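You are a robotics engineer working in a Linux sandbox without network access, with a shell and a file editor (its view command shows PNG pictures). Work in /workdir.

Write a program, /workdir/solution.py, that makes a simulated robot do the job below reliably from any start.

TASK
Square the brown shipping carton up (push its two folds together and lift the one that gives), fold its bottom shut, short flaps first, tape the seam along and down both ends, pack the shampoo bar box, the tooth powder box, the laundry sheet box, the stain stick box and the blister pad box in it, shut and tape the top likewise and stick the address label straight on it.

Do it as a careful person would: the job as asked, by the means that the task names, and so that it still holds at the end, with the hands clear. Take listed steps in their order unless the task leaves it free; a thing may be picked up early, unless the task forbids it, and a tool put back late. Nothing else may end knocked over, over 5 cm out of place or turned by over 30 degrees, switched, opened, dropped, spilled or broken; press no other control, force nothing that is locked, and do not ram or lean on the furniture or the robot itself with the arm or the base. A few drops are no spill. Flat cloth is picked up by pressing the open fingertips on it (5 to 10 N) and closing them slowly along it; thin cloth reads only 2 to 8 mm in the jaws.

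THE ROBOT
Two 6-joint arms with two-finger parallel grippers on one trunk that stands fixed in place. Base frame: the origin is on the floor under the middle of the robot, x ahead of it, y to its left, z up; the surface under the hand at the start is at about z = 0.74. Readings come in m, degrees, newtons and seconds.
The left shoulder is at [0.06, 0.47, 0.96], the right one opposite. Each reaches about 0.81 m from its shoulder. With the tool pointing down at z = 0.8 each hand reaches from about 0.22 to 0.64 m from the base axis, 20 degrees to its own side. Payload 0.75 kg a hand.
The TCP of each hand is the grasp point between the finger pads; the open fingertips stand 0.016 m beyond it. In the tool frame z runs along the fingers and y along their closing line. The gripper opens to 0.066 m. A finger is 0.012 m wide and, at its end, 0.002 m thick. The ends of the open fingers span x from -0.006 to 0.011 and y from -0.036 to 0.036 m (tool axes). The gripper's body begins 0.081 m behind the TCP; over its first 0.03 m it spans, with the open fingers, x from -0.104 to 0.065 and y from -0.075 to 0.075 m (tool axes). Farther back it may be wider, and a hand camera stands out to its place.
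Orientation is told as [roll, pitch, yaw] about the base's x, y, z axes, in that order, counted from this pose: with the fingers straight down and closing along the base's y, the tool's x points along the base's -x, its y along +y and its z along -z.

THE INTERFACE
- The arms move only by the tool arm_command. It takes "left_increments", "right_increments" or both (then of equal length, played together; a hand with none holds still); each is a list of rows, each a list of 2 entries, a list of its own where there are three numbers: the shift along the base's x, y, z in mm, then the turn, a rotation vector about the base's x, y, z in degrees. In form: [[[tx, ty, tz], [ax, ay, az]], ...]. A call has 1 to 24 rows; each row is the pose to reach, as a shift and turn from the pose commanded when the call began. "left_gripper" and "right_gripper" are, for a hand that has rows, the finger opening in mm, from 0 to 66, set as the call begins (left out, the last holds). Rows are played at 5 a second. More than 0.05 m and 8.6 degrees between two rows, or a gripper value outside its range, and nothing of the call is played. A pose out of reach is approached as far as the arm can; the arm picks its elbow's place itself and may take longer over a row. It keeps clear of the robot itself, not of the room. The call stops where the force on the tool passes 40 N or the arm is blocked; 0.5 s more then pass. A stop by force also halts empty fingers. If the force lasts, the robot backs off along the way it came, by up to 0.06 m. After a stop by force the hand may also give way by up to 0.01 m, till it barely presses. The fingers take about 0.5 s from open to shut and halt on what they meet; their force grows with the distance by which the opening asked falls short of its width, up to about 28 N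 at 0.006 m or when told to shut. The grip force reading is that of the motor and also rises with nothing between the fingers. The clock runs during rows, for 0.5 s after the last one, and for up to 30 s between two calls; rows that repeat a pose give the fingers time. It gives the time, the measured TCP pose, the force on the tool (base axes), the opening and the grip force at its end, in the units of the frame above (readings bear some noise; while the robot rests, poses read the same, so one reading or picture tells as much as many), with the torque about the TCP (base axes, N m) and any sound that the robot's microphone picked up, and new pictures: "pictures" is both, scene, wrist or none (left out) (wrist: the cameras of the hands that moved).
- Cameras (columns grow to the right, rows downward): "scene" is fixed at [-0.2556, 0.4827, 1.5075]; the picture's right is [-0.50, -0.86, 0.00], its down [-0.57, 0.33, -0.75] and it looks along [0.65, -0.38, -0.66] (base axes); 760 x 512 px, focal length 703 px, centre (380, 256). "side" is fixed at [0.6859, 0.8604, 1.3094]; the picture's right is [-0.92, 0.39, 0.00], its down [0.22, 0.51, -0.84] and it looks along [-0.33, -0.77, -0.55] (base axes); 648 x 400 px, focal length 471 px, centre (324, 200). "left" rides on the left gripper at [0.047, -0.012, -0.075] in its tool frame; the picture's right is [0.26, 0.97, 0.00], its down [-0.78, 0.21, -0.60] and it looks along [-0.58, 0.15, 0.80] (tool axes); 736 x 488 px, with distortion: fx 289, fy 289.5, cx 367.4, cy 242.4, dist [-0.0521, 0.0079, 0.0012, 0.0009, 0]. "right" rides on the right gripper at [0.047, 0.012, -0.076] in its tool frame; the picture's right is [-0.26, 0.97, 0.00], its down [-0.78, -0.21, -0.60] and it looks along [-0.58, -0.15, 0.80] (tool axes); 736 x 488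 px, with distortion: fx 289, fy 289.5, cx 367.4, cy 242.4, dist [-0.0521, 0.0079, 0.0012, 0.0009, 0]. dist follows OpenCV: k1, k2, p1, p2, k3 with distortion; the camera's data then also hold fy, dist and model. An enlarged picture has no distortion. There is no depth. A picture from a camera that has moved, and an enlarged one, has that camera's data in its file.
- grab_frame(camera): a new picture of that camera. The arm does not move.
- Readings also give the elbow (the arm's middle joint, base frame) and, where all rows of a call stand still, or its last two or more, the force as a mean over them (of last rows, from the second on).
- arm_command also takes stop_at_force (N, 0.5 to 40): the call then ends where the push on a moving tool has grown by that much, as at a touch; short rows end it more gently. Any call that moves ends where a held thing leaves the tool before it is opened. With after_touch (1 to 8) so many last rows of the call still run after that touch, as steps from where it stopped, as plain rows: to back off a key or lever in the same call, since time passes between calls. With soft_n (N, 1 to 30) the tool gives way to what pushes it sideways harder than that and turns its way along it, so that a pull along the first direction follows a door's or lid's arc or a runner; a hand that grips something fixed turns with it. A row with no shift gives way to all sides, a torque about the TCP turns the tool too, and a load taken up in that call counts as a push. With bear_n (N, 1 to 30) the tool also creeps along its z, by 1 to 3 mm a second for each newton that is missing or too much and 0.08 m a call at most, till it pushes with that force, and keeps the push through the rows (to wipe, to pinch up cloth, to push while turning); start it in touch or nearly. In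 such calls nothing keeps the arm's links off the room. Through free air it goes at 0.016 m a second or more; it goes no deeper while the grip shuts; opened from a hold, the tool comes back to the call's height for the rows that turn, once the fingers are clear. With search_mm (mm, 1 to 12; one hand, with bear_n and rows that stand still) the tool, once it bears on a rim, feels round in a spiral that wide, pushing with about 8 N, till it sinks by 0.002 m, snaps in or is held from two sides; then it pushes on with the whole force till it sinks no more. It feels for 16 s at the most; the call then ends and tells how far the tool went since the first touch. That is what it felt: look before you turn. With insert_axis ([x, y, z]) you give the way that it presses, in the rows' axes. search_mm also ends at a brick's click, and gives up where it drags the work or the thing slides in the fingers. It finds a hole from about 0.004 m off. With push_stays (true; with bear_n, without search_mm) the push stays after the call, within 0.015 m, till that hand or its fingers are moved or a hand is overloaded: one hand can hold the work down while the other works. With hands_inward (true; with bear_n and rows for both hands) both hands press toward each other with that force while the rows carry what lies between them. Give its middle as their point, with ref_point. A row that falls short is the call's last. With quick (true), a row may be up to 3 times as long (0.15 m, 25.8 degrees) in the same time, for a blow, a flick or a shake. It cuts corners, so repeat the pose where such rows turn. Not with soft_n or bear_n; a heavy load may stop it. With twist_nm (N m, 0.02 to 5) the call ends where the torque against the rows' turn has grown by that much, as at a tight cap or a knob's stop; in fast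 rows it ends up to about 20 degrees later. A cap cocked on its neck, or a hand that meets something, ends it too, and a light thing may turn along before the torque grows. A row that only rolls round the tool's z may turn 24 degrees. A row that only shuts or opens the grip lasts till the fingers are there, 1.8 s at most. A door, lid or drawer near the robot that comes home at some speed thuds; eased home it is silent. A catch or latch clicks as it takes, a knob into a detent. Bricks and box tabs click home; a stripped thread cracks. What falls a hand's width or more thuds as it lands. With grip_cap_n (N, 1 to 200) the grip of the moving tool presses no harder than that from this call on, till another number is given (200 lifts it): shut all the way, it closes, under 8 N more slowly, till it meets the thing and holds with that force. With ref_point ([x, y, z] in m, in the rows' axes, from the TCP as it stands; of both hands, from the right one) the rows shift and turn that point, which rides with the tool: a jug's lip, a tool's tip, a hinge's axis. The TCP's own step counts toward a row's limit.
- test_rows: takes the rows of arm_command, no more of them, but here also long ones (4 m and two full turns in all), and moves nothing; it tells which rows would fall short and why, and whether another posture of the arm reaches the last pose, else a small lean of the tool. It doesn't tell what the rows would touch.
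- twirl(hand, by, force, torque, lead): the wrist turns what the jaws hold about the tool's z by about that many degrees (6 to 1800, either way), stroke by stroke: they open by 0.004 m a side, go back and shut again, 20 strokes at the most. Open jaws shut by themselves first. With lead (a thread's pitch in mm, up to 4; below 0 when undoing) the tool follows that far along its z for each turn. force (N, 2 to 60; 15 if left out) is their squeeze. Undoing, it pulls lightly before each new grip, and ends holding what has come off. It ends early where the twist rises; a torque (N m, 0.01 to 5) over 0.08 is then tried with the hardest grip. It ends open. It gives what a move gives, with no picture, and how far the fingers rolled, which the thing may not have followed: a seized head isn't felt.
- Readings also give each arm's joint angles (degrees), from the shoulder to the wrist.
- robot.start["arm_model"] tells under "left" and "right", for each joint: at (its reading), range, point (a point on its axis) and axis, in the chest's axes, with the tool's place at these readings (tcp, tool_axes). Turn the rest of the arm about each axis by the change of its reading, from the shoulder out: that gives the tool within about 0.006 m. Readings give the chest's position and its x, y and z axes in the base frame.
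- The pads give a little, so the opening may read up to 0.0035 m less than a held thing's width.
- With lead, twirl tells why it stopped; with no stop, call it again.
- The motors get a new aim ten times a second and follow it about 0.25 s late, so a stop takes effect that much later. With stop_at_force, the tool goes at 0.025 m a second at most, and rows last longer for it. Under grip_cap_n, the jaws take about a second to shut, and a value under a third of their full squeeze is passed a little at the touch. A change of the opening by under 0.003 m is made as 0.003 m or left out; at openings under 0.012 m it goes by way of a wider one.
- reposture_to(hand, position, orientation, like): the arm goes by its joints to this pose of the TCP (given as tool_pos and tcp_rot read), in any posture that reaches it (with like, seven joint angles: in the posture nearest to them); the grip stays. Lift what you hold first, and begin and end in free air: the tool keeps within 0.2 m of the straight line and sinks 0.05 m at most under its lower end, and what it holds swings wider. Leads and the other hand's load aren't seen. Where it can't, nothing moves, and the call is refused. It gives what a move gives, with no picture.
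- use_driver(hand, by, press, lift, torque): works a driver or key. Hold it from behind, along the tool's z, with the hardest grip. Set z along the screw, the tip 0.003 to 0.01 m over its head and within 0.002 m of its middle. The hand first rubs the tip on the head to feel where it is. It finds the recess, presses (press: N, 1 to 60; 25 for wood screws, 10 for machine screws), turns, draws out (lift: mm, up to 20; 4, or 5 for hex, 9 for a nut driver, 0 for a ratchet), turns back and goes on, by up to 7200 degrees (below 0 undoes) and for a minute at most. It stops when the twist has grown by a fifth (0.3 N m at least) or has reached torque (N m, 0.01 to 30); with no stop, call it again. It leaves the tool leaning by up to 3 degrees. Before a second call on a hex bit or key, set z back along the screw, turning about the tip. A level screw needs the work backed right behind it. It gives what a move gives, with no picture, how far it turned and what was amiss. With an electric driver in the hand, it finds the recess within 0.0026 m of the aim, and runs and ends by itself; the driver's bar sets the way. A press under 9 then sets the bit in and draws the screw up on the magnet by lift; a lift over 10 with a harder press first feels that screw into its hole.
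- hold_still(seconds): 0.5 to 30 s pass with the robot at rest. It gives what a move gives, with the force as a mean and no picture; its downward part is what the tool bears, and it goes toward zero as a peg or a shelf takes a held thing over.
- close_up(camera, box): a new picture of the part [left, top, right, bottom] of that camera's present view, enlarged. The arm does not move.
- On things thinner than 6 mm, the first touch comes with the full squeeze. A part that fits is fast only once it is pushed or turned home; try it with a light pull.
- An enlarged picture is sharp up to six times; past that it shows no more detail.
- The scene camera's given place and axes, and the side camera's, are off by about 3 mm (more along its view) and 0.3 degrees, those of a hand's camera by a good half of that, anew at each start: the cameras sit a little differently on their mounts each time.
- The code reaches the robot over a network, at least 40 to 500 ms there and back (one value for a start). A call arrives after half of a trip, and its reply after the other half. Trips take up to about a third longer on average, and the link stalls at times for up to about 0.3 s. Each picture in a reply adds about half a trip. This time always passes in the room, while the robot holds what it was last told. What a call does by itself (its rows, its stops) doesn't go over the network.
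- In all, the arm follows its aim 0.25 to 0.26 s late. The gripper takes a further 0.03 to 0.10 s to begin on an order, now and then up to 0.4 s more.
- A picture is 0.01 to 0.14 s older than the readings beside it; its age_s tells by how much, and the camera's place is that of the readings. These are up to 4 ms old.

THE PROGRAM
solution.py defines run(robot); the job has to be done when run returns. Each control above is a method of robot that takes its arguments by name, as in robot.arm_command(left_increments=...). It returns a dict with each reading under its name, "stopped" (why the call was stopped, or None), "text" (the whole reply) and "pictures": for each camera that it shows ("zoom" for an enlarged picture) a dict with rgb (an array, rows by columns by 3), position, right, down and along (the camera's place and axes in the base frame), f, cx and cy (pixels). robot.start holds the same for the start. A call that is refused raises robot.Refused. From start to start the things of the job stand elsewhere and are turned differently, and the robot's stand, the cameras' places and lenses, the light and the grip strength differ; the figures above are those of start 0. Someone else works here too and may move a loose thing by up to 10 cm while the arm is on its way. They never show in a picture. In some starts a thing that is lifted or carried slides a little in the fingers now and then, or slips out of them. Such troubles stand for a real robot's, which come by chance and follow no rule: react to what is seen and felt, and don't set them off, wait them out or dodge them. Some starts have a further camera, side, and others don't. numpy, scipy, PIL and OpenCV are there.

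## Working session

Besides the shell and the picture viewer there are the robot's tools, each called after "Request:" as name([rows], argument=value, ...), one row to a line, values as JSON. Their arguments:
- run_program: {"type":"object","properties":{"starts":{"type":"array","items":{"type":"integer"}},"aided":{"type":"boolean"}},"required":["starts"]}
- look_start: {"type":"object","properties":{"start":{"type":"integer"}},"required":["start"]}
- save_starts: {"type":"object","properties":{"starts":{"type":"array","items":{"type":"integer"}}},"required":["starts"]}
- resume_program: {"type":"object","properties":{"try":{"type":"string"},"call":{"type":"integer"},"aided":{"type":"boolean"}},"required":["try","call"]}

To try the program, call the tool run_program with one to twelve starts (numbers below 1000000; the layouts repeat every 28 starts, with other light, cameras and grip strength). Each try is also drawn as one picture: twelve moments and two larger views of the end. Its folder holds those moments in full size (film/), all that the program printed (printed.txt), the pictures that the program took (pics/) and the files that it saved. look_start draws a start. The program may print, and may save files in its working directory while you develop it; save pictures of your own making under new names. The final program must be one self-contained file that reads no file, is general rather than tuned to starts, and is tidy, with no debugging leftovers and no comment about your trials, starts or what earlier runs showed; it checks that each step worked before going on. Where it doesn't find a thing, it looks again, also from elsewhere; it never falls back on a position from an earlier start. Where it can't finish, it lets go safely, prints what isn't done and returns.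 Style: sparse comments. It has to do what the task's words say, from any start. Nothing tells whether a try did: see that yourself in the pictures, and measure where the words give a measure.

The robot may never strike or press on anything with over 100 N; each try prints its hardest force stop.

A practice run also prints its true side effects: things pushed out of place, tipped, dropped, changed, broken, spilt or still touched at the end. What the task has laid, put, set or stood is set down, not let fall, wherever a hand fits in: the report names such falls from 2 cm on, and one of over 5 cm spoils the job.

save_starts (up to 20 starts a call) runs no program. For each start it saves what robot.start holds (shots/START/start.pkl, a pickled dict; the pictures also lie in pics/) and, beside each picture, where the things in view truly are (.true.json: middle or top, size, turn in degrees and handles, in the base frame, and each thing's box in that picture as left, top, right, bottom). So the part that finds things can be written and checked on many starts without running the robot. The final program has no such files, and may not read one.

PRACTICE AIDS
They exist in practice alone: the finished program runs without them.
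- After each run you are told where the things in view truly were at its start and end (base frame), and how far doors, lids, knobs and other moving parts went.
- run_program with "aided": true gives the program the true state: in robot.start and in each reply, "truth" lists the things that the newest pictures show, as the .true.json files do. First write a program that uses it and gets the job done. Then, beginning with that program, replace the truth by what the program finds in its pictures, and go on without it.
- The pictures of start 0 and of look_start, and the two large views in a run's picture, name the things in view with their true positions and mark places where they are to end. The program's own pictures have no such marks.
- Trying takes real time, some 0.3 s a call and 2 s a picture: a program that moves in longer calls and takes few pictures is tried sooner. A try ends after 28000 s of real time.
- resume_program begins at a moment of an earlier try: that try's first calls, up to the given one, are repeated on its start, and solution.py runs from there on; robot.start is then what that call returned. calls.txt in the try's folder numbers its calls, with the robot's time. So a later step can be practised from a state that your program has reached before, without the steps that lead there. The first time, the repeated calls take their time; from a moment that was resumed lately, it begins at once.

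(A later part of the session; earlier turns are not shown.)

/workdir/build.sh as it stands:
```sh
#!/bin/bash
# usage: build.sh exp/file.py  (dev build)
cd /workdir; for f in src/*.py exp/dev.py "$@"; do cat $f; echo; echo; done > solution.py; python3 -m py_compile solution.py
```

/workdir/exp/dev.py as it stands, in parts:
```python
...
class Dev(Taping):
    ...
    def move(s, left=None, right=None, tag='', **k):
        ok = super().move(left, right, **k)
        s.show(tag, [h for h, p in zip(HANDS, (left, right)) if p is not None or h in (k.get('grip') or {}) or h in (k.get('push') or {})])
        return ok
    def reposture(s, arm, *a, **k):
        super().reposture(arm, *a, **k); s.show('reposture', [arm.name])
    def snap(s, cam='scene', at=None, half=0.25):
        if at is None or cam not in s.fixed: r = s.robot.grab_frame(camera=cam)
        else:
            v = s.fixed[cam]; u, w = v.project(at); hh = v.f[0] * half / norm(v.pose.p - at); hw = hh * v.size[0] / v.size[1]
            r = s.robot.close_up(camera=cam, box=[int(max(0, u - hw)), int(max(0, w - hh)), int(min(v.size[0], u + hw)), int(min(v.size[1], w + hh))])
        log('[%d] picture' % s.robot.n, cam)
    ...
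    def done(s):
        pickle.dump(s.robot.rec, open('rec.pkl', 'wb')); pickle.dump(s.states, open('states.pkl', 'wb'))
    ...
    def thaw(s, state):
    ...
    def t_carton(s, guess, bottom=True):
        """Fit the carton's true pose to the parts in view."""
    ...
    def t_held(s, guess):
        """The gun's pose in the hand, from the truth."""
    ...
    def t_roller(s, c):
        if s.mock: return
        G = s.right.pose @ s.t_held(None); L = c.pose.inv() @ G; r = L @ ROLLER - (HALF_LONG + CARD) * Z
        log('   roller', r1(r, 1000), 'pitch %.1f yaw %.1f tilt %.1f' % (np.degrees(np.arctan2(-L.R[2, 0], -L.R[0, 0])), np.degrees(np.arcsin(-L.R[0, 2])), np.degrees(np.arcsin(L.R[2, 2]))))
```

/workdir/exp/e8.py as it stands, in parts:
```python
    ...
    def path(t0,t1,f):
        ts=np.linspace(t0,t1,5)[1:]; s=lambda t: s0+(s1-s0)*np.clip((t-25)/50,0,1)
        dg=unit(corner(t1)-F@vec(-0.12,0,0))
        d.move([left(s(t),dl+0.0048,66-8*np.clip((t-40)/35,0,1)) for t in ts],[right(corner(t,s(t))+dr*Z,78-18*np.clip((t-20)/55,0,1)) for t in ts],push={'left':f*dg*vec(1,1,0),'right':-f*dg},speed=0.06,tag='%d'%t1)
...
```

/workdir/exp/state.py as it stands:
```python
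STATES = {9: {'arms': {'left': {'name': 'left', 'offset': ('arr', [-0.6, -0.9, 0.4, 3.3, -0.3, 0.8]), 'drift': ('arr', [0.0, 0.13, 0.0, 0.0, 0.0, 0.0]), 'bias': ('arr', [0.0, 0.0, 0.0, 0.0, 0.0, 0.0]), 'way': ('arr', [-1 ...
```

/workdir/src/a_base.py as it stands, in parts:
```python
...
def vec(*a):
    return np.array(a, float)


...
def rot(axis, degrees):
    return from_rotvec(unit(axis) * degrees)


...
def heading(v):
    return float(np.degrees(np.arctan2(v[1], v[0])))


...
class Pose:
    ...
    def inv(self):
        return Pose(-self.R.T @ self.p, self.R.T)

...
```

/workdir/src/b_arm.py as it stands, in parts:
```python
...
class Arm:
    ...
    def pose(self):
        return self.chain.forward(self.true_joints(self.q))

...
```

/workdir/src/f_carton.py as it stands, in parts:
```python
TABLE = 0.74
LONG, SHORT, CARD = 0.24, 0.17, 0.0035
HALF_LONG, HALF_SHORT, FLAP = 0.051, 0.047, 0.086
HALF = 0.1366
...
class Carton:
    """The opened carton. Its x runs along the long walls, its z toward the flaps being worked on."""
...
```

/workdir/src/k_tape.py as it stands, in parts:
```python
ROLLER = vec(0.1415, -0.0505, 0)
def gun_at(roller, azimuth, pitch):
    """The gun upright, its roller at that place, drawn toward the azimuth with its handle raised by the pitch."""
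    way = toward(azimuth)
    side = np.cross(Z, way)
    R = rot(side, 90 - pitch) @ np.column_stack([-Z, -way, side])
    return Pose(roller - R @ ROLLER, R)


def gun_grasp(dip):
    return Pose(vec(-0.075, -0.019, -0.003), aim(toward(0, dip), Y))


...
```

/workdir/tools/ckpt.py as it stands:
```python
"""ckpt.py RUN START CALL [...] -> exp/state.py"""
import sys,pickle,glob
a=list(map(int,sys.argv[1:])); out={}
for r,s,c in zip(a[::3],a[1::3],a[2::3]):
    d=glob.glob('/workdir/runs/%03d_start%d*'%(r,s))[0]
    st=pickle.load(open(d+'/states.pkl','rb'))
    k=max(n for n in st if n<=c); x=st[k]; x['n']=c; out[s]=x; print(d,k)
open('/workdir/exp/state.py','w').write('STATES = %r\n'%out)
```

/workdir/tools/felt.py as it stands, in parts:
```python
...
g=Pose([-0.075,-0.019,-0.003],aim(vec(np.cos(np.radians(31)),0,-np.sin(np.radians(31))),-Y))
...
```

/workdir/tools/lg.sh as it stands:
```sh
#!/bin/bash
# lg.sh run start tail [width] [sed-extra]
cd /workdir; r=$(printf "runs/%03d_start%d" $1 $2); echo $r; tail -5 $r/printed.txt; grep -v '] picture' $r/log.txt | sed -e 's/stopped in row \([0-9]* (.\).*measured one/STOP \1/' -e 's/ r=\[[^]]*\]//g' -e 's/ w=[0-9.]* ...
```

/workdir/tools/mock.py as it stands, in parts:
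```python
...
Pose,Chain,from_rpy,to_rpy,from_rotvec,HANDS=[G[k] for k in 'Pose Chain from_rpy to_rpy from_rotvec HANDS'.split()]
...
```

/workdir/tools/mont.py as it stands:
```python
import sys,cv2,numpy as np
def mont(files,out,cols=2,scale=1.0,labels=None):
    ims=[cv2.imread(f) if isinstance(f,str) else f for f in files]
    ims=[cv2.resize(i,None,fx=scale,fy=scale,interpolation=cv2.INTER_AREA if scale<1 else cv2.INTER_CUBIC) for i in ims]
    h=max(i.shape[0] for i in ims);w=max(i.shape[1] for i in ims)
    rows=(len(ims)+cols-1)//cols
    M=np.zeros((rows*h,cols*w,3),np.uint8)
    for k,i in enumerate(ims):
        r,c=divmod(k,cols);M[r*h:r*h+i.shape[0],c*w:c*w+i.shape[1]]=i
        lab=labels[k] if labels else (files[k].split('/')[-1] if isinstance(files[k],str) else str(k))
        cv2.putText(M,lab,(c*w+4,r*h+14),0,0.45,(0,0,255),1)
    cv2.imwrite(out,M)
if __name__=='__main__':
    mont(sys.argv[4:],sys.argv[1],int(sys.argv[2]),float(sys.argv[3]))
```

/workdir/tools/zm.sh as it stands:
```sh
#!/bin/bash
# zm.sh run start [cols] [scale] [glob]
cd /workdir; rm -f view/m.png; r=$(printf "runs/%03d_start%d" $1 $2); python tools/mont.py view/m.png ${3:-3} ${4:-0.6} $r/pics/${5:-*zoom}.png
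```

View /workdir/start0/pics/000_scene.png

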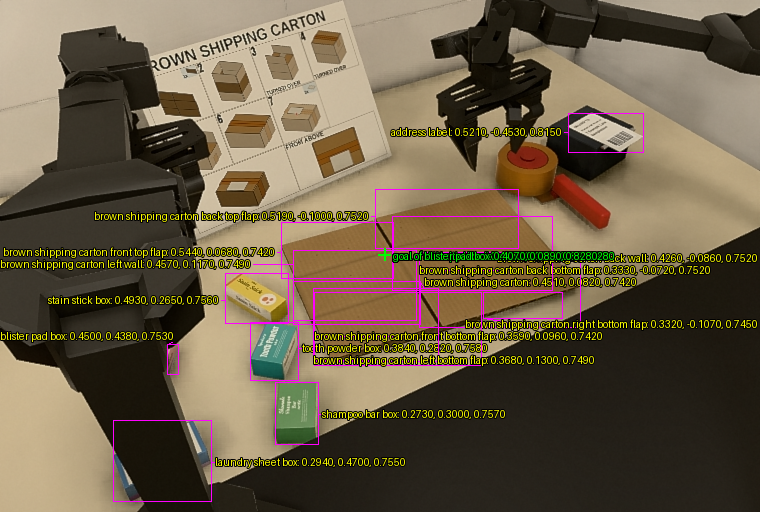

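```bash
cd /workdir && tools/lg.sh 34 9 22 300; cat runs/034_start9/calls.txt | tail -5; cat exp/gun.py; cat exp/e19.py
```

```text
runs/034_start9
carton [413.0, -18.8, 875.4] yaw -87.7 z [0. 0. 1.] th 89.8 parts 10 res 2.2 bbf=90.3 fbf=90.3 ftf=-0.7 lbf=90.0 lw=89.8 rbf=90.0 C=[326, -22, 876]/-88/90
[95] straddle t=152.0 | l [412 62 947] d=[5.4 -3.9 1.0] F=[2 -1 9] # bbf=89.1 fbf=90.3 ftf=-0.7 lbf=90.0 lw=89.9 rbf=90.0 C=[321 -22 876]/-86/90
[96] hold t=153.8 | l [412 61 953] d=[5.9 -5.2 6.7] F=[5 -2 21] # bbf=90.3 fbf=90.3 ftf=-0.7 lbf=90.0 lw=89.9 rbf=90.0 C=[321 -22 876]/-86/90
[97] t=155.3 | r [378 -92 1018] d=[2.2 2.4 -2.8] F=[2 2 -5] # bbf=90.3 fbf=90.3 ftf=-0.7 lbf=90.0 lw=89.9 rbf=90.0 C=[321 -22 876]/-86/90
[98] t=158.4 | r [403 -297 996] d=[2.7 2.6 -3.6] F=[-6 -2 -2] # bbf=90.3 fbf=90.3 ftf=-0.7 lbf=90.0 lw=89.9 rbf=90.0 C=[321 -22 876]/-86/90
{'name': 'red tape gun', 'centre': [0.574, -0.251, 0.769], 'size': [0.307, 0.125, 0.058], 'yaw': 8.0, 'tilt': 0, 'foot_top_z': [0.74, 0.798], 'handles': [[0.484, -0.28, 0.769]]}
[101] reposture t=160.9 | r [501 -283 903] d=[-0.0 -0.0 -0.0] F=[0 0 2] # bbf=90.3 fbf=90.3 ftf=-0.7 lbf=90.0 lw=89.9 rbf=90.0 C=[321 -22 876]/-86/90
[102] t=162.6 | r [500 -284 799] d=[1.2 -1.0 2.7] F=[-2 -1 4] # bbf=90.3 fbf=90.3 ftf=-0.7 lbf=90.0 lw=89.9 rbf=90.0 C=[321 -22 876]/-86/90
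[103] t=163.4 | r [498 -281 796] d=[-0.5 1.5 0.2] F=[1 -1 3] # bbf=90.3 fbf=90.3 ftf=-0.7 lbf=90.0 lw=89.9 rbf=90.0 C=[321 -22 876]/-86/90
[104] t=165.1 | r [498 -280 768] d=[-0.9 2.4 1.8] F=[-4 -2 5] # bbf=90.3 fbf=90.3 ftf=-0.7 lbf=90.0 lw=89.9 rbf=90.0 C=[321 -22 876]/-86/90
[105] t=167.0 | r [499 -280 768] d=[0.1 2.5 1.7] F=[-3 -3 3] # bbf=90.3 fbf=90.3 ftf=-0.7 lbf=90.0 lw=89.9 rbf=90.0 C=[321 -22 876]/-86/90
centre in hand [-56.8, 17.2, 50.1] handle dir: dip 47.6 side 9.6
[106] lift t=169.0 | r [496 -282 885] d=[-2.6 1.2 -1.4] F=[2 0 -9] # bbf=90.3 fbf=90.3 ftf=-0.7 lbf=90.0 lw=89.9 rbf=90.0 C=[321 -22 876]/-86/90
centre in hand [-43.4, 20.3, 68.1] handle dir: dip 28.1 side 10.8
[108] t=171.3 | r [499 -333 1064] d=[-0.2 0.2 -2.2] F=[3 2 -9] # bbf=90.3 fbf=90.3 ftf=-0.7 lbf=90.0 lw=89.9 rbf=90.0 C=[321 -22 876]/-86/90
centre in hand [-44.4, 20.5, 66.5] handle dir: dip 28.7 side 10.8
[109] reposture t=174.5 | r [415 -312 1166] d=[-0.0 -0.0 -0.0] F=[-11 1 -8] # bbf=90.3 fbf=90.3 ftf=-0.7 lbf=90.0 lw=89.9 rbf=90.0 C=[321 -22 876]/-86/90
roller u=114.5 h=97.9 lat=-12.8 pitch=30 yaw=4 tilt=92 [-0.51, -0.12, -0.2] 0.0217
centre in hand [-41.5, 20.2, 69.2] handle dir: dip 28.1 side 10.7
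[110] above t=176.6 | r [410 -160 1108] d=[-1.9 0.6 -0.9] F=[-11 -4 -8] # bbf=90.3 fbf=90.3 ftf=-0.7 lbf=90.0 lw=89.9 rbf=90.0 C=[321 -22 876]/-86/90
roller u=-24.4 h=25.3 lat=-13.6 pitch=36 yaw=5 tilt=92 [-0.31, 0.07, 0.17] 0.0217
centre in hand [-40.9, 20.7, 69.5] handle dir: dip 28.2 side 10.1
107 169.2 s grab_frame
108 171.3 s arm_command
109 174.5 s reposture_to
110 176.6 s arm_command
111 176.7 s grab_frame
ROLLER=vec(0.1415,-0.0505,0)
def gun_at(p,s,pitch):
    t=toward(s); R=np.column_stack([-Z,-t,np.cross(Z,t)]); R=rot(np.cross(Z,t),90-pitch)@R
    return Pose(p-R@ROLLER,R)
def t_gun(d,o,t):
    g=d.truth.get('red tape gun')
    if d.mock or not g: return ''
    c=np.array(g['centre'])+d.err[0]; h=np.array(g['handles'][0])-g['centre']; tt=-toward(g['yaw']); tt*=np.sign(tt@t)
    p=np.degrees(np.arctan2(h[2],h@tt))+9.9; G=gun_at(vec(0,0,0),heading(tt),p); r=c-G.p
    n=np.cross(Z,t); r=r+n*np.sin(np.radians(g['tilt']-90))*0
    return 'roller u=%.1f h=%.1f lat=%.1f pitch=%.0f yaw=%.0f tilt=%d'%((r-o)@t*1000,(r-o)[2]*1000,(r-o)@n*1000,p,wrap(heading(tt)-heading(t)),g['tilt'])
def run(robot):
    d=Dev(robot); d.err=(vec(-0.0036,-0.0026,0),0); L,Rt=d.left,d.right
    try:
        if not d.mock: d.thaw(STATES[9])
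        c=d.t_carton(Carton(Pose([0.396,-0.024,TABLE+HALF],rot(Z,-32)),90)); e=c.pose.R[:,0]
        g=Pose([-0.075,-0.019,-0.003],aim(vec(np.cos(np.radians(31)),0,-np.sin(np.radians(31))),-Y))
        s=heading(-e); t=toward(s); o=c.pose@vec(0.12+CARD,0,HALF_LONG+0.003)
        T=lambda u,h,pitch: gun_at(o+u*t+h*Z,s,pitch)@g
        if d.mock: d.reposture(Rt,T(0.05,0.09,60)); d.reposture(L,Pose([0.29,0.19,1.007],hand(-32,33,0)))
        Rt.point=g.inv()@ROLLER; L.point=vec(-0.0025,0,0.016)
        def look(u=0.12):
            d.snap('scene',o+u*t,0.13); log(t_gun(d,o,t))
        hold=lambda h: tip_at(c.pose@vec(0,0.058,HALF_LONG+CARD+h),hand(-105,42,180),-0.0025)
        for h in(0.1,0.115,0.14): d.move(right=T(0.04,h,25),speed=0.03,tag='lift'); log(t_gun(d,o,t))
        d.swing(hold(0.03),grip={'left':40}); d.move(hold(0),speed=0.04); d.move(push={'left':-14*Z},tag='hold')
        D=vec(-0.015,-0.07,0); d.move(hold(0).moved(D),speed=0.04,tag='drag')
        c=d.t_carton(Carton(c.pose.moved(D),90)); e=c.pose.R[:,0]; s=heading(-e); t=toward(s); o=c.pose@vec(0.12+CARD,0,HALF_LONG+0.003)
        d.move(right=[T(-0.05,0.05,70),T(-0.04,-0.065,97)],tag='beside'); d.settle(Rt,tries=1)
        d.move(right=T(-0.012,-0.065,97),speed=0.03,tag='touch'); log(t_gun(d,o,t))
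        for f in(3,5,7): d.move(push={'right':f*t},rest=2,tag='press %d'%f); log(t_gun(d,o,t))
        for h in(-0.045,-0.025,-0.005): d.move(right=T(-0.012,h,97),speed=0.03,tag='up'); log(t_gun(d,o,t))
        d.snap('side',o,0.13)
        d.move(right=[T(-0.012*sincos(a)[1],0.012*sincos(a)[0],97-a/6) for a in(30,60,90)],push={'right':-12*Z+2*t},speed=0.02,tag='edge'); look(0.05)
        d.move(right=T(0.08,0.012,68),speed=0.04,tag='top'); log(t_gun(d,o,t))
        d.move(right=T(0.16,0.012,55),speed=0.04,tag='top'); look()
        d.move(right=T(0.24,0.012,42),speed=0.04,tag='top'); look(0.2)
        d.move(right=[T(0.247+0.012*sincos(a)[0],0.012*sincos(a)[1],42-a/7) for a in(30,60,90)],push={'right':-7*t-2*Z},speed=0.02,tag='edge'); look(0.24)
        for h in(-0.03,-0.05,-0.07): d.move(right=T(0.259,h,28),speed=0.03,tag='down'); log(t_gun(d,o,t))
        look(0.24)
        d.move(right=T(0.28,-0.065,28),speed=0.03,push={'right':0},tag='off'); look(0.24)
        d.move(right=T(0.30,0.05,22),speed=0.05,tag='away'); look(0.24)
    finally: d.done()
```

```bash
cd /workdir && python tools/ckpt.py 34 9 111 && cat > exp/e22.py <<'EOF'
def run(robot):
    d=Dev(robot); d.err=(vec(-0.0036,-0.0026,0),0); L,Rt=d.left,d.right
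    try:
        if not d.mock: d.thaw(STATES[9])
        c=d.t_carton(Carton(Pose([0.408,-0.017,TABLE+HALF],rot(Z,-86)),90)); t=c.pose.R[:,0]; s=heading(t)
        o=c.pose@vec(0,0,HALF_LONG+CARD); g=d.t_held(gun_grasp(28).inv()).inv()
        T=lambda u,h,pitch: gun_at(o+u*t+h*Z,s,pitch)@g
        if d.mock: d.reposture(Rt,T(0,0.03,35))
        Rt.point=g.inv()@ROLLER
        def go(*path,**k):
            d.move(right=[T(*p) for p in path],**{'speed':0.04,'rest':1,**k},tag=str(path[-1])); d.t_roller(c)
        go((-0.02,0.02,40)); go((-0.02,0.005,40)); go((-0.02,-0.01,40)); go((-0.02,-0.025,40),push={'right':-3*Z})
        go((0.05,-0.025,40)); go((0.11,-0.025,38)); d.snap('side',o,0.2); go((0.135,-0.025,36)); go((0.15,-0.02,35),push={'right':-1*Z-1*t})
        go((0.15,-0.01,35),push={'right':0}); go((0.145,-0.015,35)); go((0.125,-0.015,35),push={'right':-3*t}); go((0.125,-0.015,35),push={'right':-5*t})
        d.snap('side',o+0.1*t,0.2)
        go((0.125,-0.04,32)); go((0.125,-0.065,30)); d.snap('scene',o,0.2)
        go((0.15,-0.065,30),push={'right':0}); go((0.18,-0.065,30)); go((0.2,0.0,30)); go((0.24,0.06,30))
        d.snap('scene',o,0.2); d.snap('side',o,0.2); d.snap('right'); d.t_carton(c)
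    finally: d.done()
EOF
./build.sh exp/state.py exp/e22.py && python tools/mock.py 9
```

```text
/workdir/runs/034_start9 110
call 22 row 2 right ['limit 0 q=[ -9.  25.  69.  53. 126. -14.]']
start 9 calls 25 t 37
```

Request:
resume_program(try="034_start9", call=111, aided=true)

```text
start 9: the program ran to its end; ended at 212 s after 30 calls; force stops 0; side effects: wj carton back bottom is still touched; wj carton front bottom is still touched; wj gun is still touched; picture: runs/036_start9/film.png
truly, at the start (base frame, m): brown shipping carton middle [0.447, 0.091, 0.742], turned -94.0 degrees; shampoo bar box middle [0.374, 0.376, 0.757], turned -178.0 degrees; brown shipping carton inside top [0.402, 0.095, 0.828], turned -94.0 degrees; tooth powder box middle [0.51, 0.356, 0.758], turned -23.0 degrees; laundry sheet box middle [0.598, 0.466, 0.755], turned 5.0 degrees; stain stick box middle [0.545, 0.561, 0.756], turned -170.0 degrees; blister pad box middle [0.732, 0.308, 0.753], turned -6.0 degrees; address label middle [0.538, -0.456, 0.815], turned -97.0 degrees; brown shipping carton back bottom flap middle [0.34, -0.071, 0.752], turned to 0.0 degrees (shut 90.0, open 0.0); brown shipping carton right bottom flap middle [0.341, -0.106, 0.745], turned to -0.0 degrees (shut 90.0, open 0.0); brown shipping carton front bottom flap middle [0.353, 0.098, 0.742], turned to 0.0 degrees (shut 90.0, open 0.0); brown shipping carton back wall middle [0.434, -0.078, 0.752], turned to 178.0 degrees (shut 90.0, open 0.0); brown shipping carton left bottom flap middle [0.36, 0.133, 0.749], turned to 0.0 degrees (shut 90.0, open 0.0); brown shipping carton left wall middle [0.449, 0.126, 0.749], turned to 2.0 degrees (shut 90.0, open 0.0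); brown shipping carton back top flap middle [0.527, -0.085, 0.752], turned to 0.0 degrees (shut 90.0, open 0.0); brown shipping carton front top flap middle [0.54, 0.084, 0.742], turned to 0.0 degrees (shut 90.0, open 0.0)
truly, at the end (base frame, m): brown shipping carton middle [0.322, -0.022, 0.876], turned -86.0 degrees; shampoo bar box middle [0.374, 0.376, 0.757], turned -178.0 degrees; brown shipping carton inside top [0.409, -0.017, 0.921], turned -86.0 degrees; tooth powder box middle [0.51, 0.356, 0.758], turned -23.0 degrees; laundry sheet box middle [0.598, 0.466, 0.755], turned 5.0 degrees; stain stick box middle [0.545, 0.561, 0.756], turned -170.0 degrees; blister pad box middle [0.732, 0.308, 0.753], turned -6.0 degrees; address label middle [0.538, -0.456, 0.815], turned -97.0 degrees; brown shipping carton left bottom flap middle [0.404, 0.062, 0.923], turned to 90.0 degrees (shut 90.0, open 0.0); brown shipping carton left wall middle [0.401, 0.105, 0.876], turned to 89.9 degrees (shut 90.0, open 0.0); brown shipping carton back bottom flap middle [0.453, -0.014, 0.927], turned to 90.3 degrees (shut 90.0, open 0.0); brown shipping carton front bottom flap middle [0.365, -0.019, 0.927], turned to 90.3 degrees (shut 90.0, open 0.0); red tape gun middle [0.43, -0.33, 1.052], turned 93.0 degrees; brown shipping carton back wall middle [0.496, -0.011, 0.876], turned to 90.1 degrees (shut 90.0, open 0.0); brown shipping carton right bottom flap middle [0.414, -0.095, 0.923], turned to 90.1 degrees (shut 90.0, open 0.0); brown shipping carton left top flap middle [0.401, 0.105, 0.787], turned to -0.0 degrees (shut 90.0, open 0.0)
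truly, parts that move: brown shipping carton back bottom flap turns from 90 (shut) to 0 (open) degrees: 0 at the start, 0 to 90.3 on the way, 90.3 at the end; brown shipping carton right bottom flap turns from 90 (shut) to 0 (open) degrees: -0 at the start, -0 to 90.1 on the way, 90.1 at the end; brown shipping carton front bottom flap turns from 90 (shut) to 0 (open) degrees: 0 at the start, 0 to 90.3 on the way, 90.3 at the end; brown shipping carton back wall turns from 90 (shut) to 0 (open) degrees: 178 at the start, 90.1 to 178 on the way, 90.1 at the end; brown shipping carton left bottom flap turns from 90 (shut) to 0 (open) degrees: 0 at the start, 0 to 90 on the way, 90 at the end; brown shipping carton left wall turns from 90 (shut) to 0 (open) degrees: 2 at the start, 2 to 89.9 on the way, 89.9 at the end; brown shipping carton back top flap turns from 90 (shut) to 0 (open) degrees: 0 at the start, 0 to 0.2 on the way, 0.2 at the end; brown shipping carton front top flap turns from 90 (shut) to 0 (open) degrees: 0 at the start, -0.7 to 1.4 on the way, -0.7 at the end
```

```bash
cd /workdir && tools/lg.sh 36 9 70 250 's/bbf=.*C=/C=/' ; tools/zm.sh 36 9 3 0.6
```

```text
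runs/036_start9
carton [407.9, -16.5, 875.1] yaw -86.3 z [-0. -0.01 1. ] th 89.9 parts 9 res 2.0 C=[321, -22, 876]/-86/90
held [-40.9, 20.9, 69.6] dip 28.2 side 0.2 w 21.7 [-0.28, 0.06, 0.21]
[116] (-0.02 0.02 40) t=179.2 | r [409 -150 1117] d=[-0.8 0.1 0.9] F=[10 3 -3] # C=[321 -22 876]/-86/90
held [-40.1, 20.4, 69.4] dip 27.9 side 0.2 w 21.7 [-0.32, 0.14, 0.18]
 roller [-16.5, -1.4, 18.3] pitch 41.4 yaw -0.6 tilt -0.8
[117] (-0.02 0.005 40) t=180.8 | r [407 -150 1106] d=[-2.3 0.3 5.4] F=[13 5 3] # C=[321 -22 876]/-86/90
held [-40.5, 21.0, 70.2] dip 28.1 side 0.6 w 21.7 [-0.04, 0.16, 0.21]
 roller [-22.3, -1.1, 11.4] pitch 39.7 yaw 0.1 tilt 0.6
[118] (-0.02 -0.01 40) t=182.2 | r [406 -150 1099] d=[-3.5 0.8 13.0] F=[10 3 3] # C=[321 -22 876]/-86/90 || heard: rip
held [-40.6, 23.6, 68.8] dip 28.3 side 2.7 w 21.7 [0.36, 0.21, 0.22]
 roller [-31.5, -0.3, 13.0] pitch 36.5 yaw 0.5 tilt 1.6
[119] (-0.02 -0.025 40) t=183.7 | r [406 -148 1082] d=[-3.3 2.3 11.3] F=[0 -1 8] # C=[322 -22 876]/-86/90 || heard: rip
held [-40.6, 27.1, 66.8] dip 28.7 side 7.3 w 23.6 [1.1, 0.34, 0.31]
 roller [-47.0, 0.1, 11.3] pitch 30.6 yaw 1.1 tilt 2.4
[120] (0.05 -0.025 40) t=186.6 | r [411 -216 1081] d=[-3.3 4.2 11.0] F=[9 4 4] # C=[322 -22 876]/-86/90 || heard: rip rip
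held [-40.7, 27.9, 66.1] dip 28.6 side 7.5 w 23.8 [1.28, -0.01, -0.23]
 roller [21.2, 0.7, 11.8] pitch 30.6 yaw 1.1 tilt 2.4
[121] (0.11 -0.025 38) t=189.3 | r [415 -281 1075] d=[-3.3 5.2 10.6] F=[7 2 4] # C=[322 -22 876]/-86/90 || heard: rip rip
held [-41.3, 27.9, 65.1] dip 28.9 side 8.0 w 23.8 [1.4, -0.03, -0.27]
 roller [80.5, 2.1, 13.5] pitch 28.1 yaw 1.1 tilt 2.9
[123] (0.135 -0.025 36) t=191.3 | r [418 -310 1067] d=[-2.0 6.5 8.5] F=[1 2 7] # C=[322 -22 876]/-86/90 || heard: rip
held [-40.8, 29.2, 65.2] dip 28.8 side 8.5 w 24.1 [1.46, 0.06, -0.18]
 roller [103.8, 0.9, 14.2] pitch 25.6 yaw 1.4 tilt 2.7
[124] (0.15 -0.02 35) t=192.8 | r [422 -333 1061] d=[0.3 0.6 -0.1] F=[-6 0 -3] # C=[322 -22 876]/-86/90
held [-43.3, 13.7, 70.3] dip 28.8 side -4.6 w 22.8 [-0.38, -0.04, -0.09]
 roller [165.7, 3.1, -36.1] pitch 41.1 yaw -1.2 tilt -0.5
[125] (0.15 -0.01 35) t=194.1 | r [422 -334 1070] d=[0.3 -0.5 -0.8] F=[2 0 -9] # C=[322 -22 876]/-86/90
held [-42.8, 14.6, 70.2] dip 27.9 side -4.4 w 22.8 [-0.52, -0.15, -0.17]
 roller [166.5, -0.4, -26.1] pitch 41.1 yaw -0.1 tilt -1.0
[126] (0.145 -0.015 35) t=195.3 | r [421 -329 1064] d=[-0.5 -0.1 -2.1] F=[1 0 -1] # C=[322 -22 876]/-86/90
held [-43.6, 13.9, 69.8] dip 28.4 side -4.7 w 22.8 [-0.38, 0.12, 0.16]
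 roller [162.3, 0.6, -33.5] pitch 41.4 yaw -0.8 tilt -1.0
[127] (0.125 -0.015 35) t=197.0 | r [417 -304 1065] d=[-2.8 5.1 -0.4] F=[12 -1 -4] # C=[322 -22 876]/-86/90
held [-42.6, 16.0, 69.7] dip 28.1 side -4.2 w 22.8 [-0.63, 0.09, 0.16]
 roller [134.8, -3.6, -29.0] pitch 40.9 yaw -0.1 tilt -1.0
[128] (0.125 -0.015 35) t=198.2 | r [417 -304 1065] d=[-3.2 5.4 -0.6] F=[12 -1 -6] # C=[322 -22 876]/-86/90
held [-43.1, 17.2, 69.7] dip 28.3 side -3.5 w 22.9 [-1.0, 0.08, 0.2]
 roller [133.1, -4.2, -28.6] pitch 40.5 yaw -0.4 tilt -1.5
[130] (0.125 -0.04 32) t=200.6 | r [417 -311 1032] d=[-3.7 5.9 0.2] F=[0 -3 -1] # C=[322 -22 876]/-86/90
held [-43.4, 16.4, 69.6] dip 28.5 side -4.1 w 22.9 [-0.74, 0.11, 0.05]
 roller [134.4, -4.8, -55.6] pitch 38.4 yaw -0.5 tilt -1.7
[131] (0.125 -0.065 30) t=202.4 | r [417 -316 1001] d=[-4.0 5.2 0.1] F=[0 -4 0] # C=[322 -22 876]/-86/90
held [-44.7, 16.2, 69.6] dip 29.2 side -4.0 w 22.9 [-0.68, 0.14, 0.16]
 roller [134.0, -2.4, -81.6] pitch 36.3 yaw -1.1 tilt -1.4
[133] (0.15 -0.065 30) t=204.3 | r [421 -347 1001] d=[-1.2 -0.5 0.0] F=[-8 1 -4] # C=[322 -22 876]/-86/90
held [-43.2, 12.9, 69.4] dip 28.6 side -4.6 w 22.9 [-0.32, -0.11, -0.23]
 roller [167.8, 0.1, -83.8] pitch 36.5 yaw -0.8 tilt -0.9
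[134] (0.18 -0.065 30) t=206.2 | r [424 -377 1001] d=[-0.4 -0.4 0.2] F=[-9 2 -4] # C=[322 -22 876]/-86/90 || heard: snap
held [-43.2, 12.9, 69.2] dip 28.5 side -4.6 w 22.9 [-0.33, -0.09, -0.25]
 roller [197.9, 1.2, -83.6] pitch 36.5 yaw -0.8 tilt -0.9
[135] (0.2 0.0 30) t=209.0 | r [425 -397 1066] d=[-0.2 -0.4 0.2] F=[3 0 -8] # C=[322 -22 876]/-86/90
held [-43.0, 13.3, 70.2] dip 28.3 side -4.7 w 22.9 [-0.6, -0.1, -0.14]
 roller [216.5, 1.4, -18.5] pitch 36.5 yaw -0.6 tilt -0.5
[136] (0.24 0.06 30) t=210.5 | r [426 -409 1083] d=[-0.0 -0.0 -0.0] F=[-3 0 -5] # C=[322 -22 876]/-86/90 || right hand out of reach approached as far as the arm can: row 4 (row 4: joint 5 at its end (1 is at the shoulder); short by 0.007 m and 1.0 de
held [-42.8, 12.7, 69.4] dip 28.1 side -4.9 w 22.9 [-0.44, -0.13, -0.15]
 roller [229.4, 1.1, -0.4] pitch 36.5 yaw -0.8 tilt -0.9
carton [408.9, -16.4, 875.1] yaw -86.3 z [ 0. -0.01 1. ] th 89.9 parts 9 res 2.1 C=[322, -22, 876]/-86/90
```

View /workdir/view/m.png

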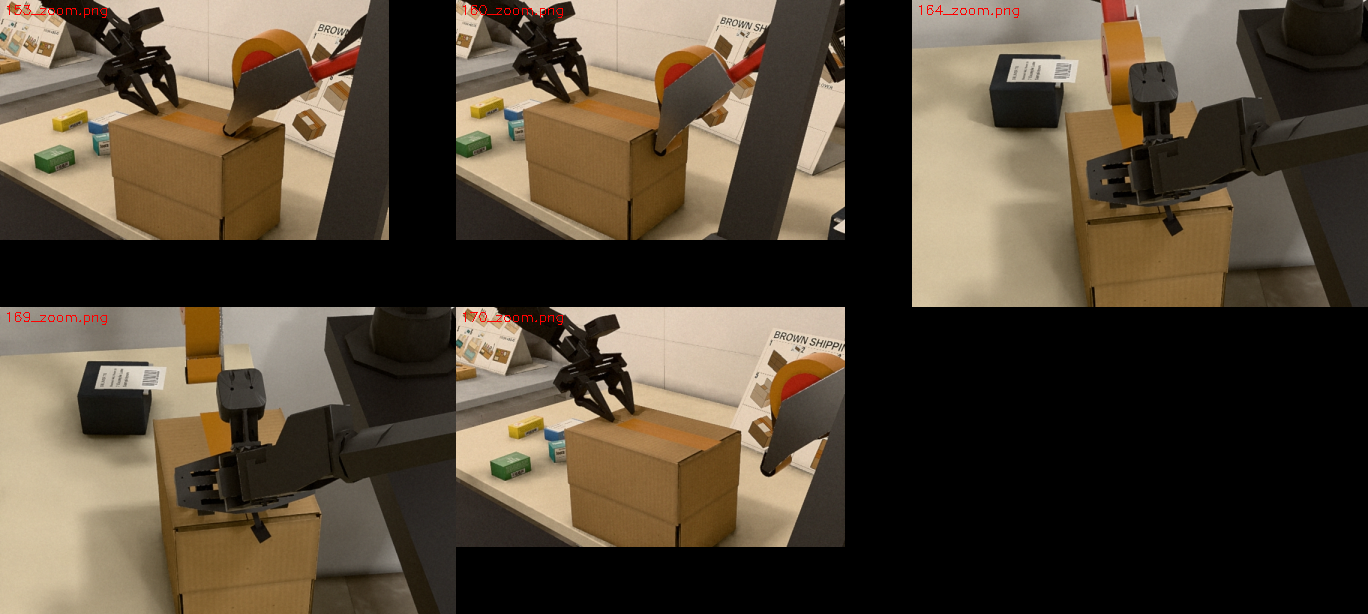

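```bash
cd /workdir && python - <<'EOF'
import cv2,numpy as np
a=cv2.imread('runs/036_start9/pics/160_zoom.png'); b=cv2.imread('runs/036_start9/pics/170_zoom.png')
print(a.shape)
c=lambda i:cv2.resize(i[80:330,230:560],None,fx=2,fy=2,interpolation=cv2.INTER_CUBIC)
cv2.imwrite('view/m.png',np.hstack([c(a),c(b)]))
EOF
for r in 30 31 32 33; do echo run $r; tools/lg.sh $r 9 200 400 's/bbf=.*C=/C=/' | grep -A1 -E 'heard' | cut -c1-200 | head -24; done
```

```text
(400, 648, 3)
run 30
run 31
[144] press t=219.7 | r [441 -52 1161] d=[-4.2 0.4 7.3] F=[2 4 14] # C=[350 -96 876]/-32/90 || heard: rip
roller u=24.9 h=13.5 lat=2.6 pitch=69 yaw=1 tilt=90
[146] roll t=222.6 | r [408 -31 1156] d=[4.6 -5.1 2.5] F=[5 4 7] # C=[350 -97 876]/-32/90 || heard: rip
roller u=47.3 h=13.4 lat=3.8 pitch=64 yaw=-1 tilt=89
--
[155] back t=242.5 | r [244 73 1019] d=[-1.6 -0.4 -7.2] F=[-1 17 -3] # C=[350 -97 876]/-32/90 || heard: snap rip
roller u=98.4 h=14.3 lat=7.2 pitch=11 yaw=-1 tilt=90
[158] back t=251.3 | r [387 -17 1141] d=[-2.4 0.1 -1.5] F=[-6 -10 -5] # C=[350 -96 876]/-32/90 || heard: rip
roller u=40.0 h=14.0 lat=5.5 pitch=55 yaw=-2 tilt=90
run 32
[167] lift t=262.6 | r [309 30 1164] d=[-1.2 -0.4 -0.5] F=[-1 -14 -9] # C=[350 -96 876]/-32/90 || heard: snap
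roller u=43.3 h=112.8 lat=3.3 pitch=25 yaw=0 tilt=91
run 33
```

View /workdir/view/m.png

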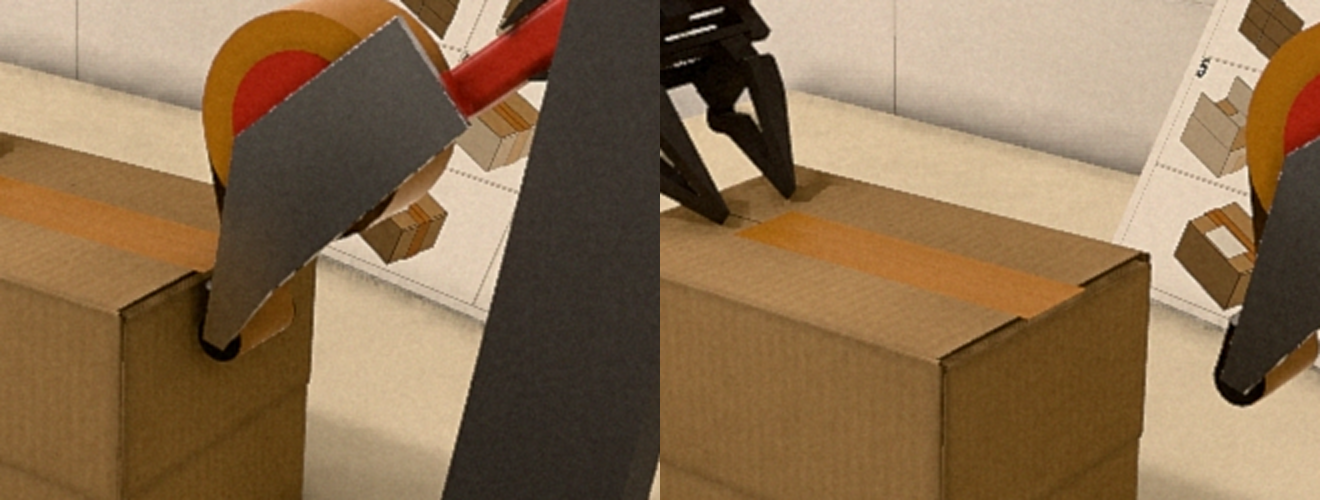

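```bash
cd /workdir && python tools/ckpt.py 36 9 125 && cat > exp/e22.py <<'EOF'
def run(robot):
    d=Dev(robot); d.err=(vec(-0.0036,-0.0026,0),0); L,Rt=d.left,d.right
    try:
        if not d.mock: d.thaw(STATES[9])
        c=d.t_carton(Carton(Pose([0.408,-0.017,TABLE+HALF],rot(Z,-86)),90)); t=c.pose.R[:,0]; s=heading(t)
        o=c.pose@vec(0,0,HALF_LONG+CARD); g=d.t_held(gun_grasp(28).inv()).inv()
        T=lambda u,h,pitch: gun_at(o+u*t+h*Z,s,pitch)@g
        if d.mock: d.reposture(Rt,T(0,0.03,35))
        Rt.point=g.inv()@ROLLER
        def go(*path,**k):
            d.move(right=[T(*p) for p in path],**{'speed':0.04,'rest':1,**k},tag=str(path[-1])); d.t_roller(c)
        go((0.15,-0.012,33),push={'left':-20*Z}); go((0.135,-0.012,33)); 
        for f in (4,7,10): go((0.13,-0.012,33),push={'right':-f*t})
        d.snap('side',o+0.1*t,0.13)
        go((0.13,-0.035,33)); go((0.13,-0.06,33)); go((0.13,-0.08,33)); d.snap('side',o+0.1*t,0.13)
        go((0.15,-0.08,33),push={'right':0}); go((0.19,-0.02,35)); go((0.22,0.04,40)); 
        d.snap('side',o+0.1*t,0.13); d.t_carton(c)
    finally: d.done()
EOF
./build.sh exp/state.py exp/e22.py && python tools/mock.py 9
```

```text
/workdir/runs/036_start9 125
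call 14 row 6 right ['limit -0 q=[ -5.  23.  63.  50. 126.  -5.]']
start 9 calls 15 t 27
```

Request:
resume_program(try="036_start9", call=125, aided=true)

```text
start 9: the program ran to its end; ended at 215 s after 20 calls; force stops 0; side effects: wj carton back bottom is still touched; wj carton front bottom is still touched; wj gun is still touched; picture: runs/037_start9/film.png
truly, at the start (base frame, m): brown shipping carton middle [0.447, 0.091, 0.742], turned -94.0 degrees; shampoo bar box middle [0.374, 0.376, 0.757], turned -178.0 degrees; brown shipping carton inside top [0.402, 0.095, 0.828], turned -94.0 degrees; tooth powder box middle [0.51, 0.356, 0.758], turned -23.0 degrees; laundry sheet box middle [0.598, 0.466, 0.755], turned 5.0 degrees; stain stick box middle [0.545, 0.561, 0.756], turned -170.0 degrees; blister pad box middle [0.732, 0.308, 0.753], turned -6.0 degrees; address label middle [0.538, -0.456, 0.815], turned -97.0 degrees; brown shipping carton back bottom flap middle [0.34, -0.071, 0.752], turned to 0.0 degrees (shut 90.0, open 0.0); brown shipping carton right bottom flap middle [0.341, -0.106, 0.745], turned to -0.0 degrees (shut 90.0, open 0.0); brown shipping carton front bottom flap middle [0.353, 0.098, 0.742], turned to 0.0 degrees (shut 90.0, open 0.0); brown shipping carton back wall middle [0.434, -0.078, 0.752], turned to 178.0 degrees (shut 90.0, open 0.0); brown shipping carton left bottom flap middle [0.36, 0.133, 0.749], turned to 0.0 degrees (shut 90.0, open 0.0); brown shipping carton left wall middle [0.449, 0.126, 0.749], turned to 2.0 degrees (shut 90.0, open 0.0); brown shipping carton back top flap middle [0.527, -0.085, 0.752], turned to 0.0 degrees (shut 90.0, open 0.0); brown shipping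 carton front top flap middle [0.54, 0.084, 0.742], turned to 0.0 degrees (shut 90.0, open 0.0)
truly, at the end (base frame, m): brown shipping carton middle [0.322, -0.022, 0.876], turned -86.0 degrees; shampoo bar box middle [0.374, 0.376, 0.757], turned -178.0 degrees; brown shipping carton inside top [0.409, -0.017, 0.921], turned -86.0 degrees; tooth powder box middle [0.51, 0.356, 0.758], turned -23.0 degrees; laundry sheet box middle [0.598, 0.466, 0.755], turned 5.0 degrees; stain stick box middle [0.545, 0.561, 0.756], turned -170.0 degrees; blister pad box middle [0.732, 0.308, 0.753], turned -6.0 degrees; address label middle [0.538, -0.456, 0.815], turned -97.0 degrees; brown shipping carton left bottom flap middle [0.404, 0.062, 0.923], turned to 90.0 degrees (shut 90.0, open 0.0); brown shipping carton left wall middle [0.402, 0.105, 0.876], turned to 89.9 degrees (shut 90.0, open 0.0); brown shipping carton back bottom flap middle [0.453, -0.014, 0.927], turned to 90.3 degrees (shut 90.0, open 0.0); brown shipping carton front bottom flap middle [0.366, -0.019, 0.927], turned to 90.3 degrees (shut 90.0, open 0.0); red tape gun middle [0.44, -0.314, 1.069], turned 86.0 degrees; brown shipping carton back wall middle [0.496, -0.011, 0.876], turned to 90.1 degrees (shut 90.0, open 0.0); brown shipping carton right bottom flap middle [0.414, -0.095, 0.923], turned to 90.1 degrees (shut 90.0, open 0.0); brown shipping carton left top flap middle [0.402, 0.105, 0.787], turned to -0.0 degrees (shut 90.0, open 0.0)
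truly, parts that move: brown shipping carton back bottom flap turns from 90 (shut) to 0 (open) degrees: 0 at the start, 0 to 90.3 on the way, 90.3 at the end; brown shipping carton right bottom flap turns from 90 (shut) to 0 (open) degrees: -0 at the start, -0 to 90.1 on the way, 90.1 at the end; brown shipping carton front bottom flap turns from 90 (shut) to 0 (open) degrees: 0 at the start, 0 to 90.3 on the way, 90.3 at the end; brown shipping carton back wall turns from 90 (shut) to 0 (open) degrees: 178 at the start, 90.1 to 178 on the way, 90.1 at the end; brown shipping carton left bottom flap turns from 90 (shut) to 0 (open) degrees: 0 at the start, 0 to 90 on the way, 90 at the end; brown shipping carton left wall turns from 90 (shut) to 0 (open) degrees: 2 at the start, 2 to 89.9 on the way, 89.9 at the end; brown shipping carton back top flap turns from 90 (shut) to 0 (open) degrees: 0 at the start, 0 to 0 on the way, 0 at the end; brown shipping carton front top flap turns from 90 (shut) to 0 (open) degrees: 0 at the start, 0 to 0 on the way, 0 at the end
```

```bash
cd /workdir && tools/lg.sh 37 9 70 250 's/bbf=.*C=/C=/' ; tools/zm.sh 37 9 3 0.7
```

```text
runs/037_start9
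carton [408.9, -16.4, 875.1] yaw -86.3 z [ 0. -0.01 1. ] th 89.9 parts 9 res 2.1 C=[322, -22, 876]/-86/90
held [-42.9, 14.4, 70.0] dip 27.9 side -4.4 w 22.8 [-0.55, -0.12, -0.16]
[130] (0.15 -0.012 33) t=196.5 | l [412 60 955] d=[5.7 -5.9 9.6] F=[2 0 28] | r [421 -339 1062] d=[0.4 0.1 -0.4] F=[-1 0 -2] # C=[322 -22 876]/-86/90
held [-42.7, 14.0, 70.5] dip 28.1 side -4.6 w 22.8 [-0.57, -0.02, -0.03]
 roller [154.5, -0.5, -18.0] pitch 35.1 yaw -0.9 tilt -1.1
[131] (0.135 -0.012 33) t=197.9 | r [419 -324 1062] d=[-0.7 0.3 -0.6] F=[11 -1 -5] # C=[322 -22 876]/-86/90
held [-43.0, 13.4, 70.3] dip 28.3 side -4.8 w 22.8 [-0.51, 0.09, 0.22]
 roller [138.9, -1.3, -17.7] pitch 34.9 yaw -0.8 tilt -0.9
[132] (0.13 -0.012 33) t=199.4 | r [417 -320 1062] d=[-2.4 -0.8 -0.8] F=[7 -5 -5] # C=[322 -22 876]/-86/90 || heard: rip
held [-43.5, 15.3, 69.2] dip 28.9 side -4.4 w 22.9 [-1.04, 0.02, 0.21]
 roller [135.4, -1.4, -17.1] pitch 35.1 yaw -1.6 tilt -1.2
[133] (0.13 -0.012 33) t=200.6 | r [416 -316 1062] d=[-3.8 3.1 -0.6] F=[10 -6 -5] # C=[322 -22 876]/-86/90 || heard: rip
held [-46.7, 13.8, 68.5] dip 30.5 side -5.5 w 24.1 [-1.44, 0.1, 0.33]
 roller [134.5, 2.6, -21.2] pitch 36.5 yaw -2.6 tilt -0.5
[134] (0.13 -0.012 33) t=201.8 | r [414 -312 1063] d=[-5.4 7.1 0.0] F=[3 -7 -6] # C=[322 -22 876]/-86/90
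held [-53.1, 9.8, 63.5] dip 35.2 side -7.9 w 25.3 [-1.73, 0.0, 0.05]
 roller [140.5, 17.3, -27.9] pitch 39.4 yaw -6.5 tilt 1.1
[136] (0.13 -0.035 33) t=203.7 | r [415 -311 1040] d=[-4.8 7.6 0.5] F=[0 -8 0] # C=[322 -22 876]/-86/90 || heard: rip
held [-54.1, 9.8, 63.7] dip 35.4 side -7.8 w 25.5 [-1.32, 0.14, 0.11]
 roller [139.6, 17.4, -50.9] pitch 39.4 yaw -6.9 tilt 0.5
[137] (0.13 -0.06 33) t=205.4 | r [415 -311 1016] d=[-4.8 8.0 0.9] F=[1 -8 1] # C=[322 -22 876]/-86/90
held [-54.7, 9.4, 63.1] dip 35.9 side -8.2 w 25.5 [-1.28, 0.19, 0.13]
 roller [141.1, 19.5, -76.6] pitch 39.9 yaw -7.5 tilt 0.7
[138] (0.13 -0.08 33) t=207.1 | r [415 -311 995] d=[-5.0 7.9 0.6] F=[2 -8 0] # C=[322 -22 876]/-86/90
held [-55.0, 9.7, 62.8] dip 36.1 side -7.8 w 25.5 [-1.2, 0.13, 0.08]
 roller [140.1, 20.1, -95.9] pitch 39.4 yaw -7.3 tilt 0.9
[140] (0.15 -0.08 33) t=209.1 | r [420 -340 995] d=[-0.9 -0.6 -0.1] F=[-7 0 -4] # C=[322 -22 876]/-86/90
held [-53.0, 4.5, 63.3] dip 35.5 side -9.1 w 25.3 [-0.28, 0.08, -0.06]
 roller [171.8, 26.5, -98.6] pitch 39.5 yaw -7.1 tilt 2.6
[141] (0.19 -0.02 35) t=212.0 | r [421 -375 1060] d=[-1.9 -1.2 -0.5] F=[3 0 -8] # C=[322 -22 876]/-86/90
held [-53.0, 4.7, 63.7] dip 35.5 side -8.9 w 25.3 [-0.48, -0.06, -0.15]
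 roller [211.2, 25.4, -37.6] pitch 41.1 yaw -6.9 tilt 3.0
[142] (0.22 0.04 40) t=214.2 | r [423 -386 1112] d=[-0.0 -0.0 -0.0] F=[2 0 -7] # C=[322 -22 876]/-86/90 || right hand out of reach approached as far as the arm can: row 8 (row 8: joint 5 at its end (1 is at the shoulder); short by 0.004 m and 1.0 deg
held [-53.1, 4.6, 63.2] dip 35.5 side -8.9 w 25.3 [-0.47, 0.0, -0.04]
 roller [233.5, 28.4, 6.3] pitch 44.7 yaw -7.1 tilt 3.7
carton [409.3, -16.4, 875.1] yaw -86.5 z [-0. -0.01 1. ] th 89.9 parts 9 res 1.8 C=[322, -22, 876]/-86/90
```

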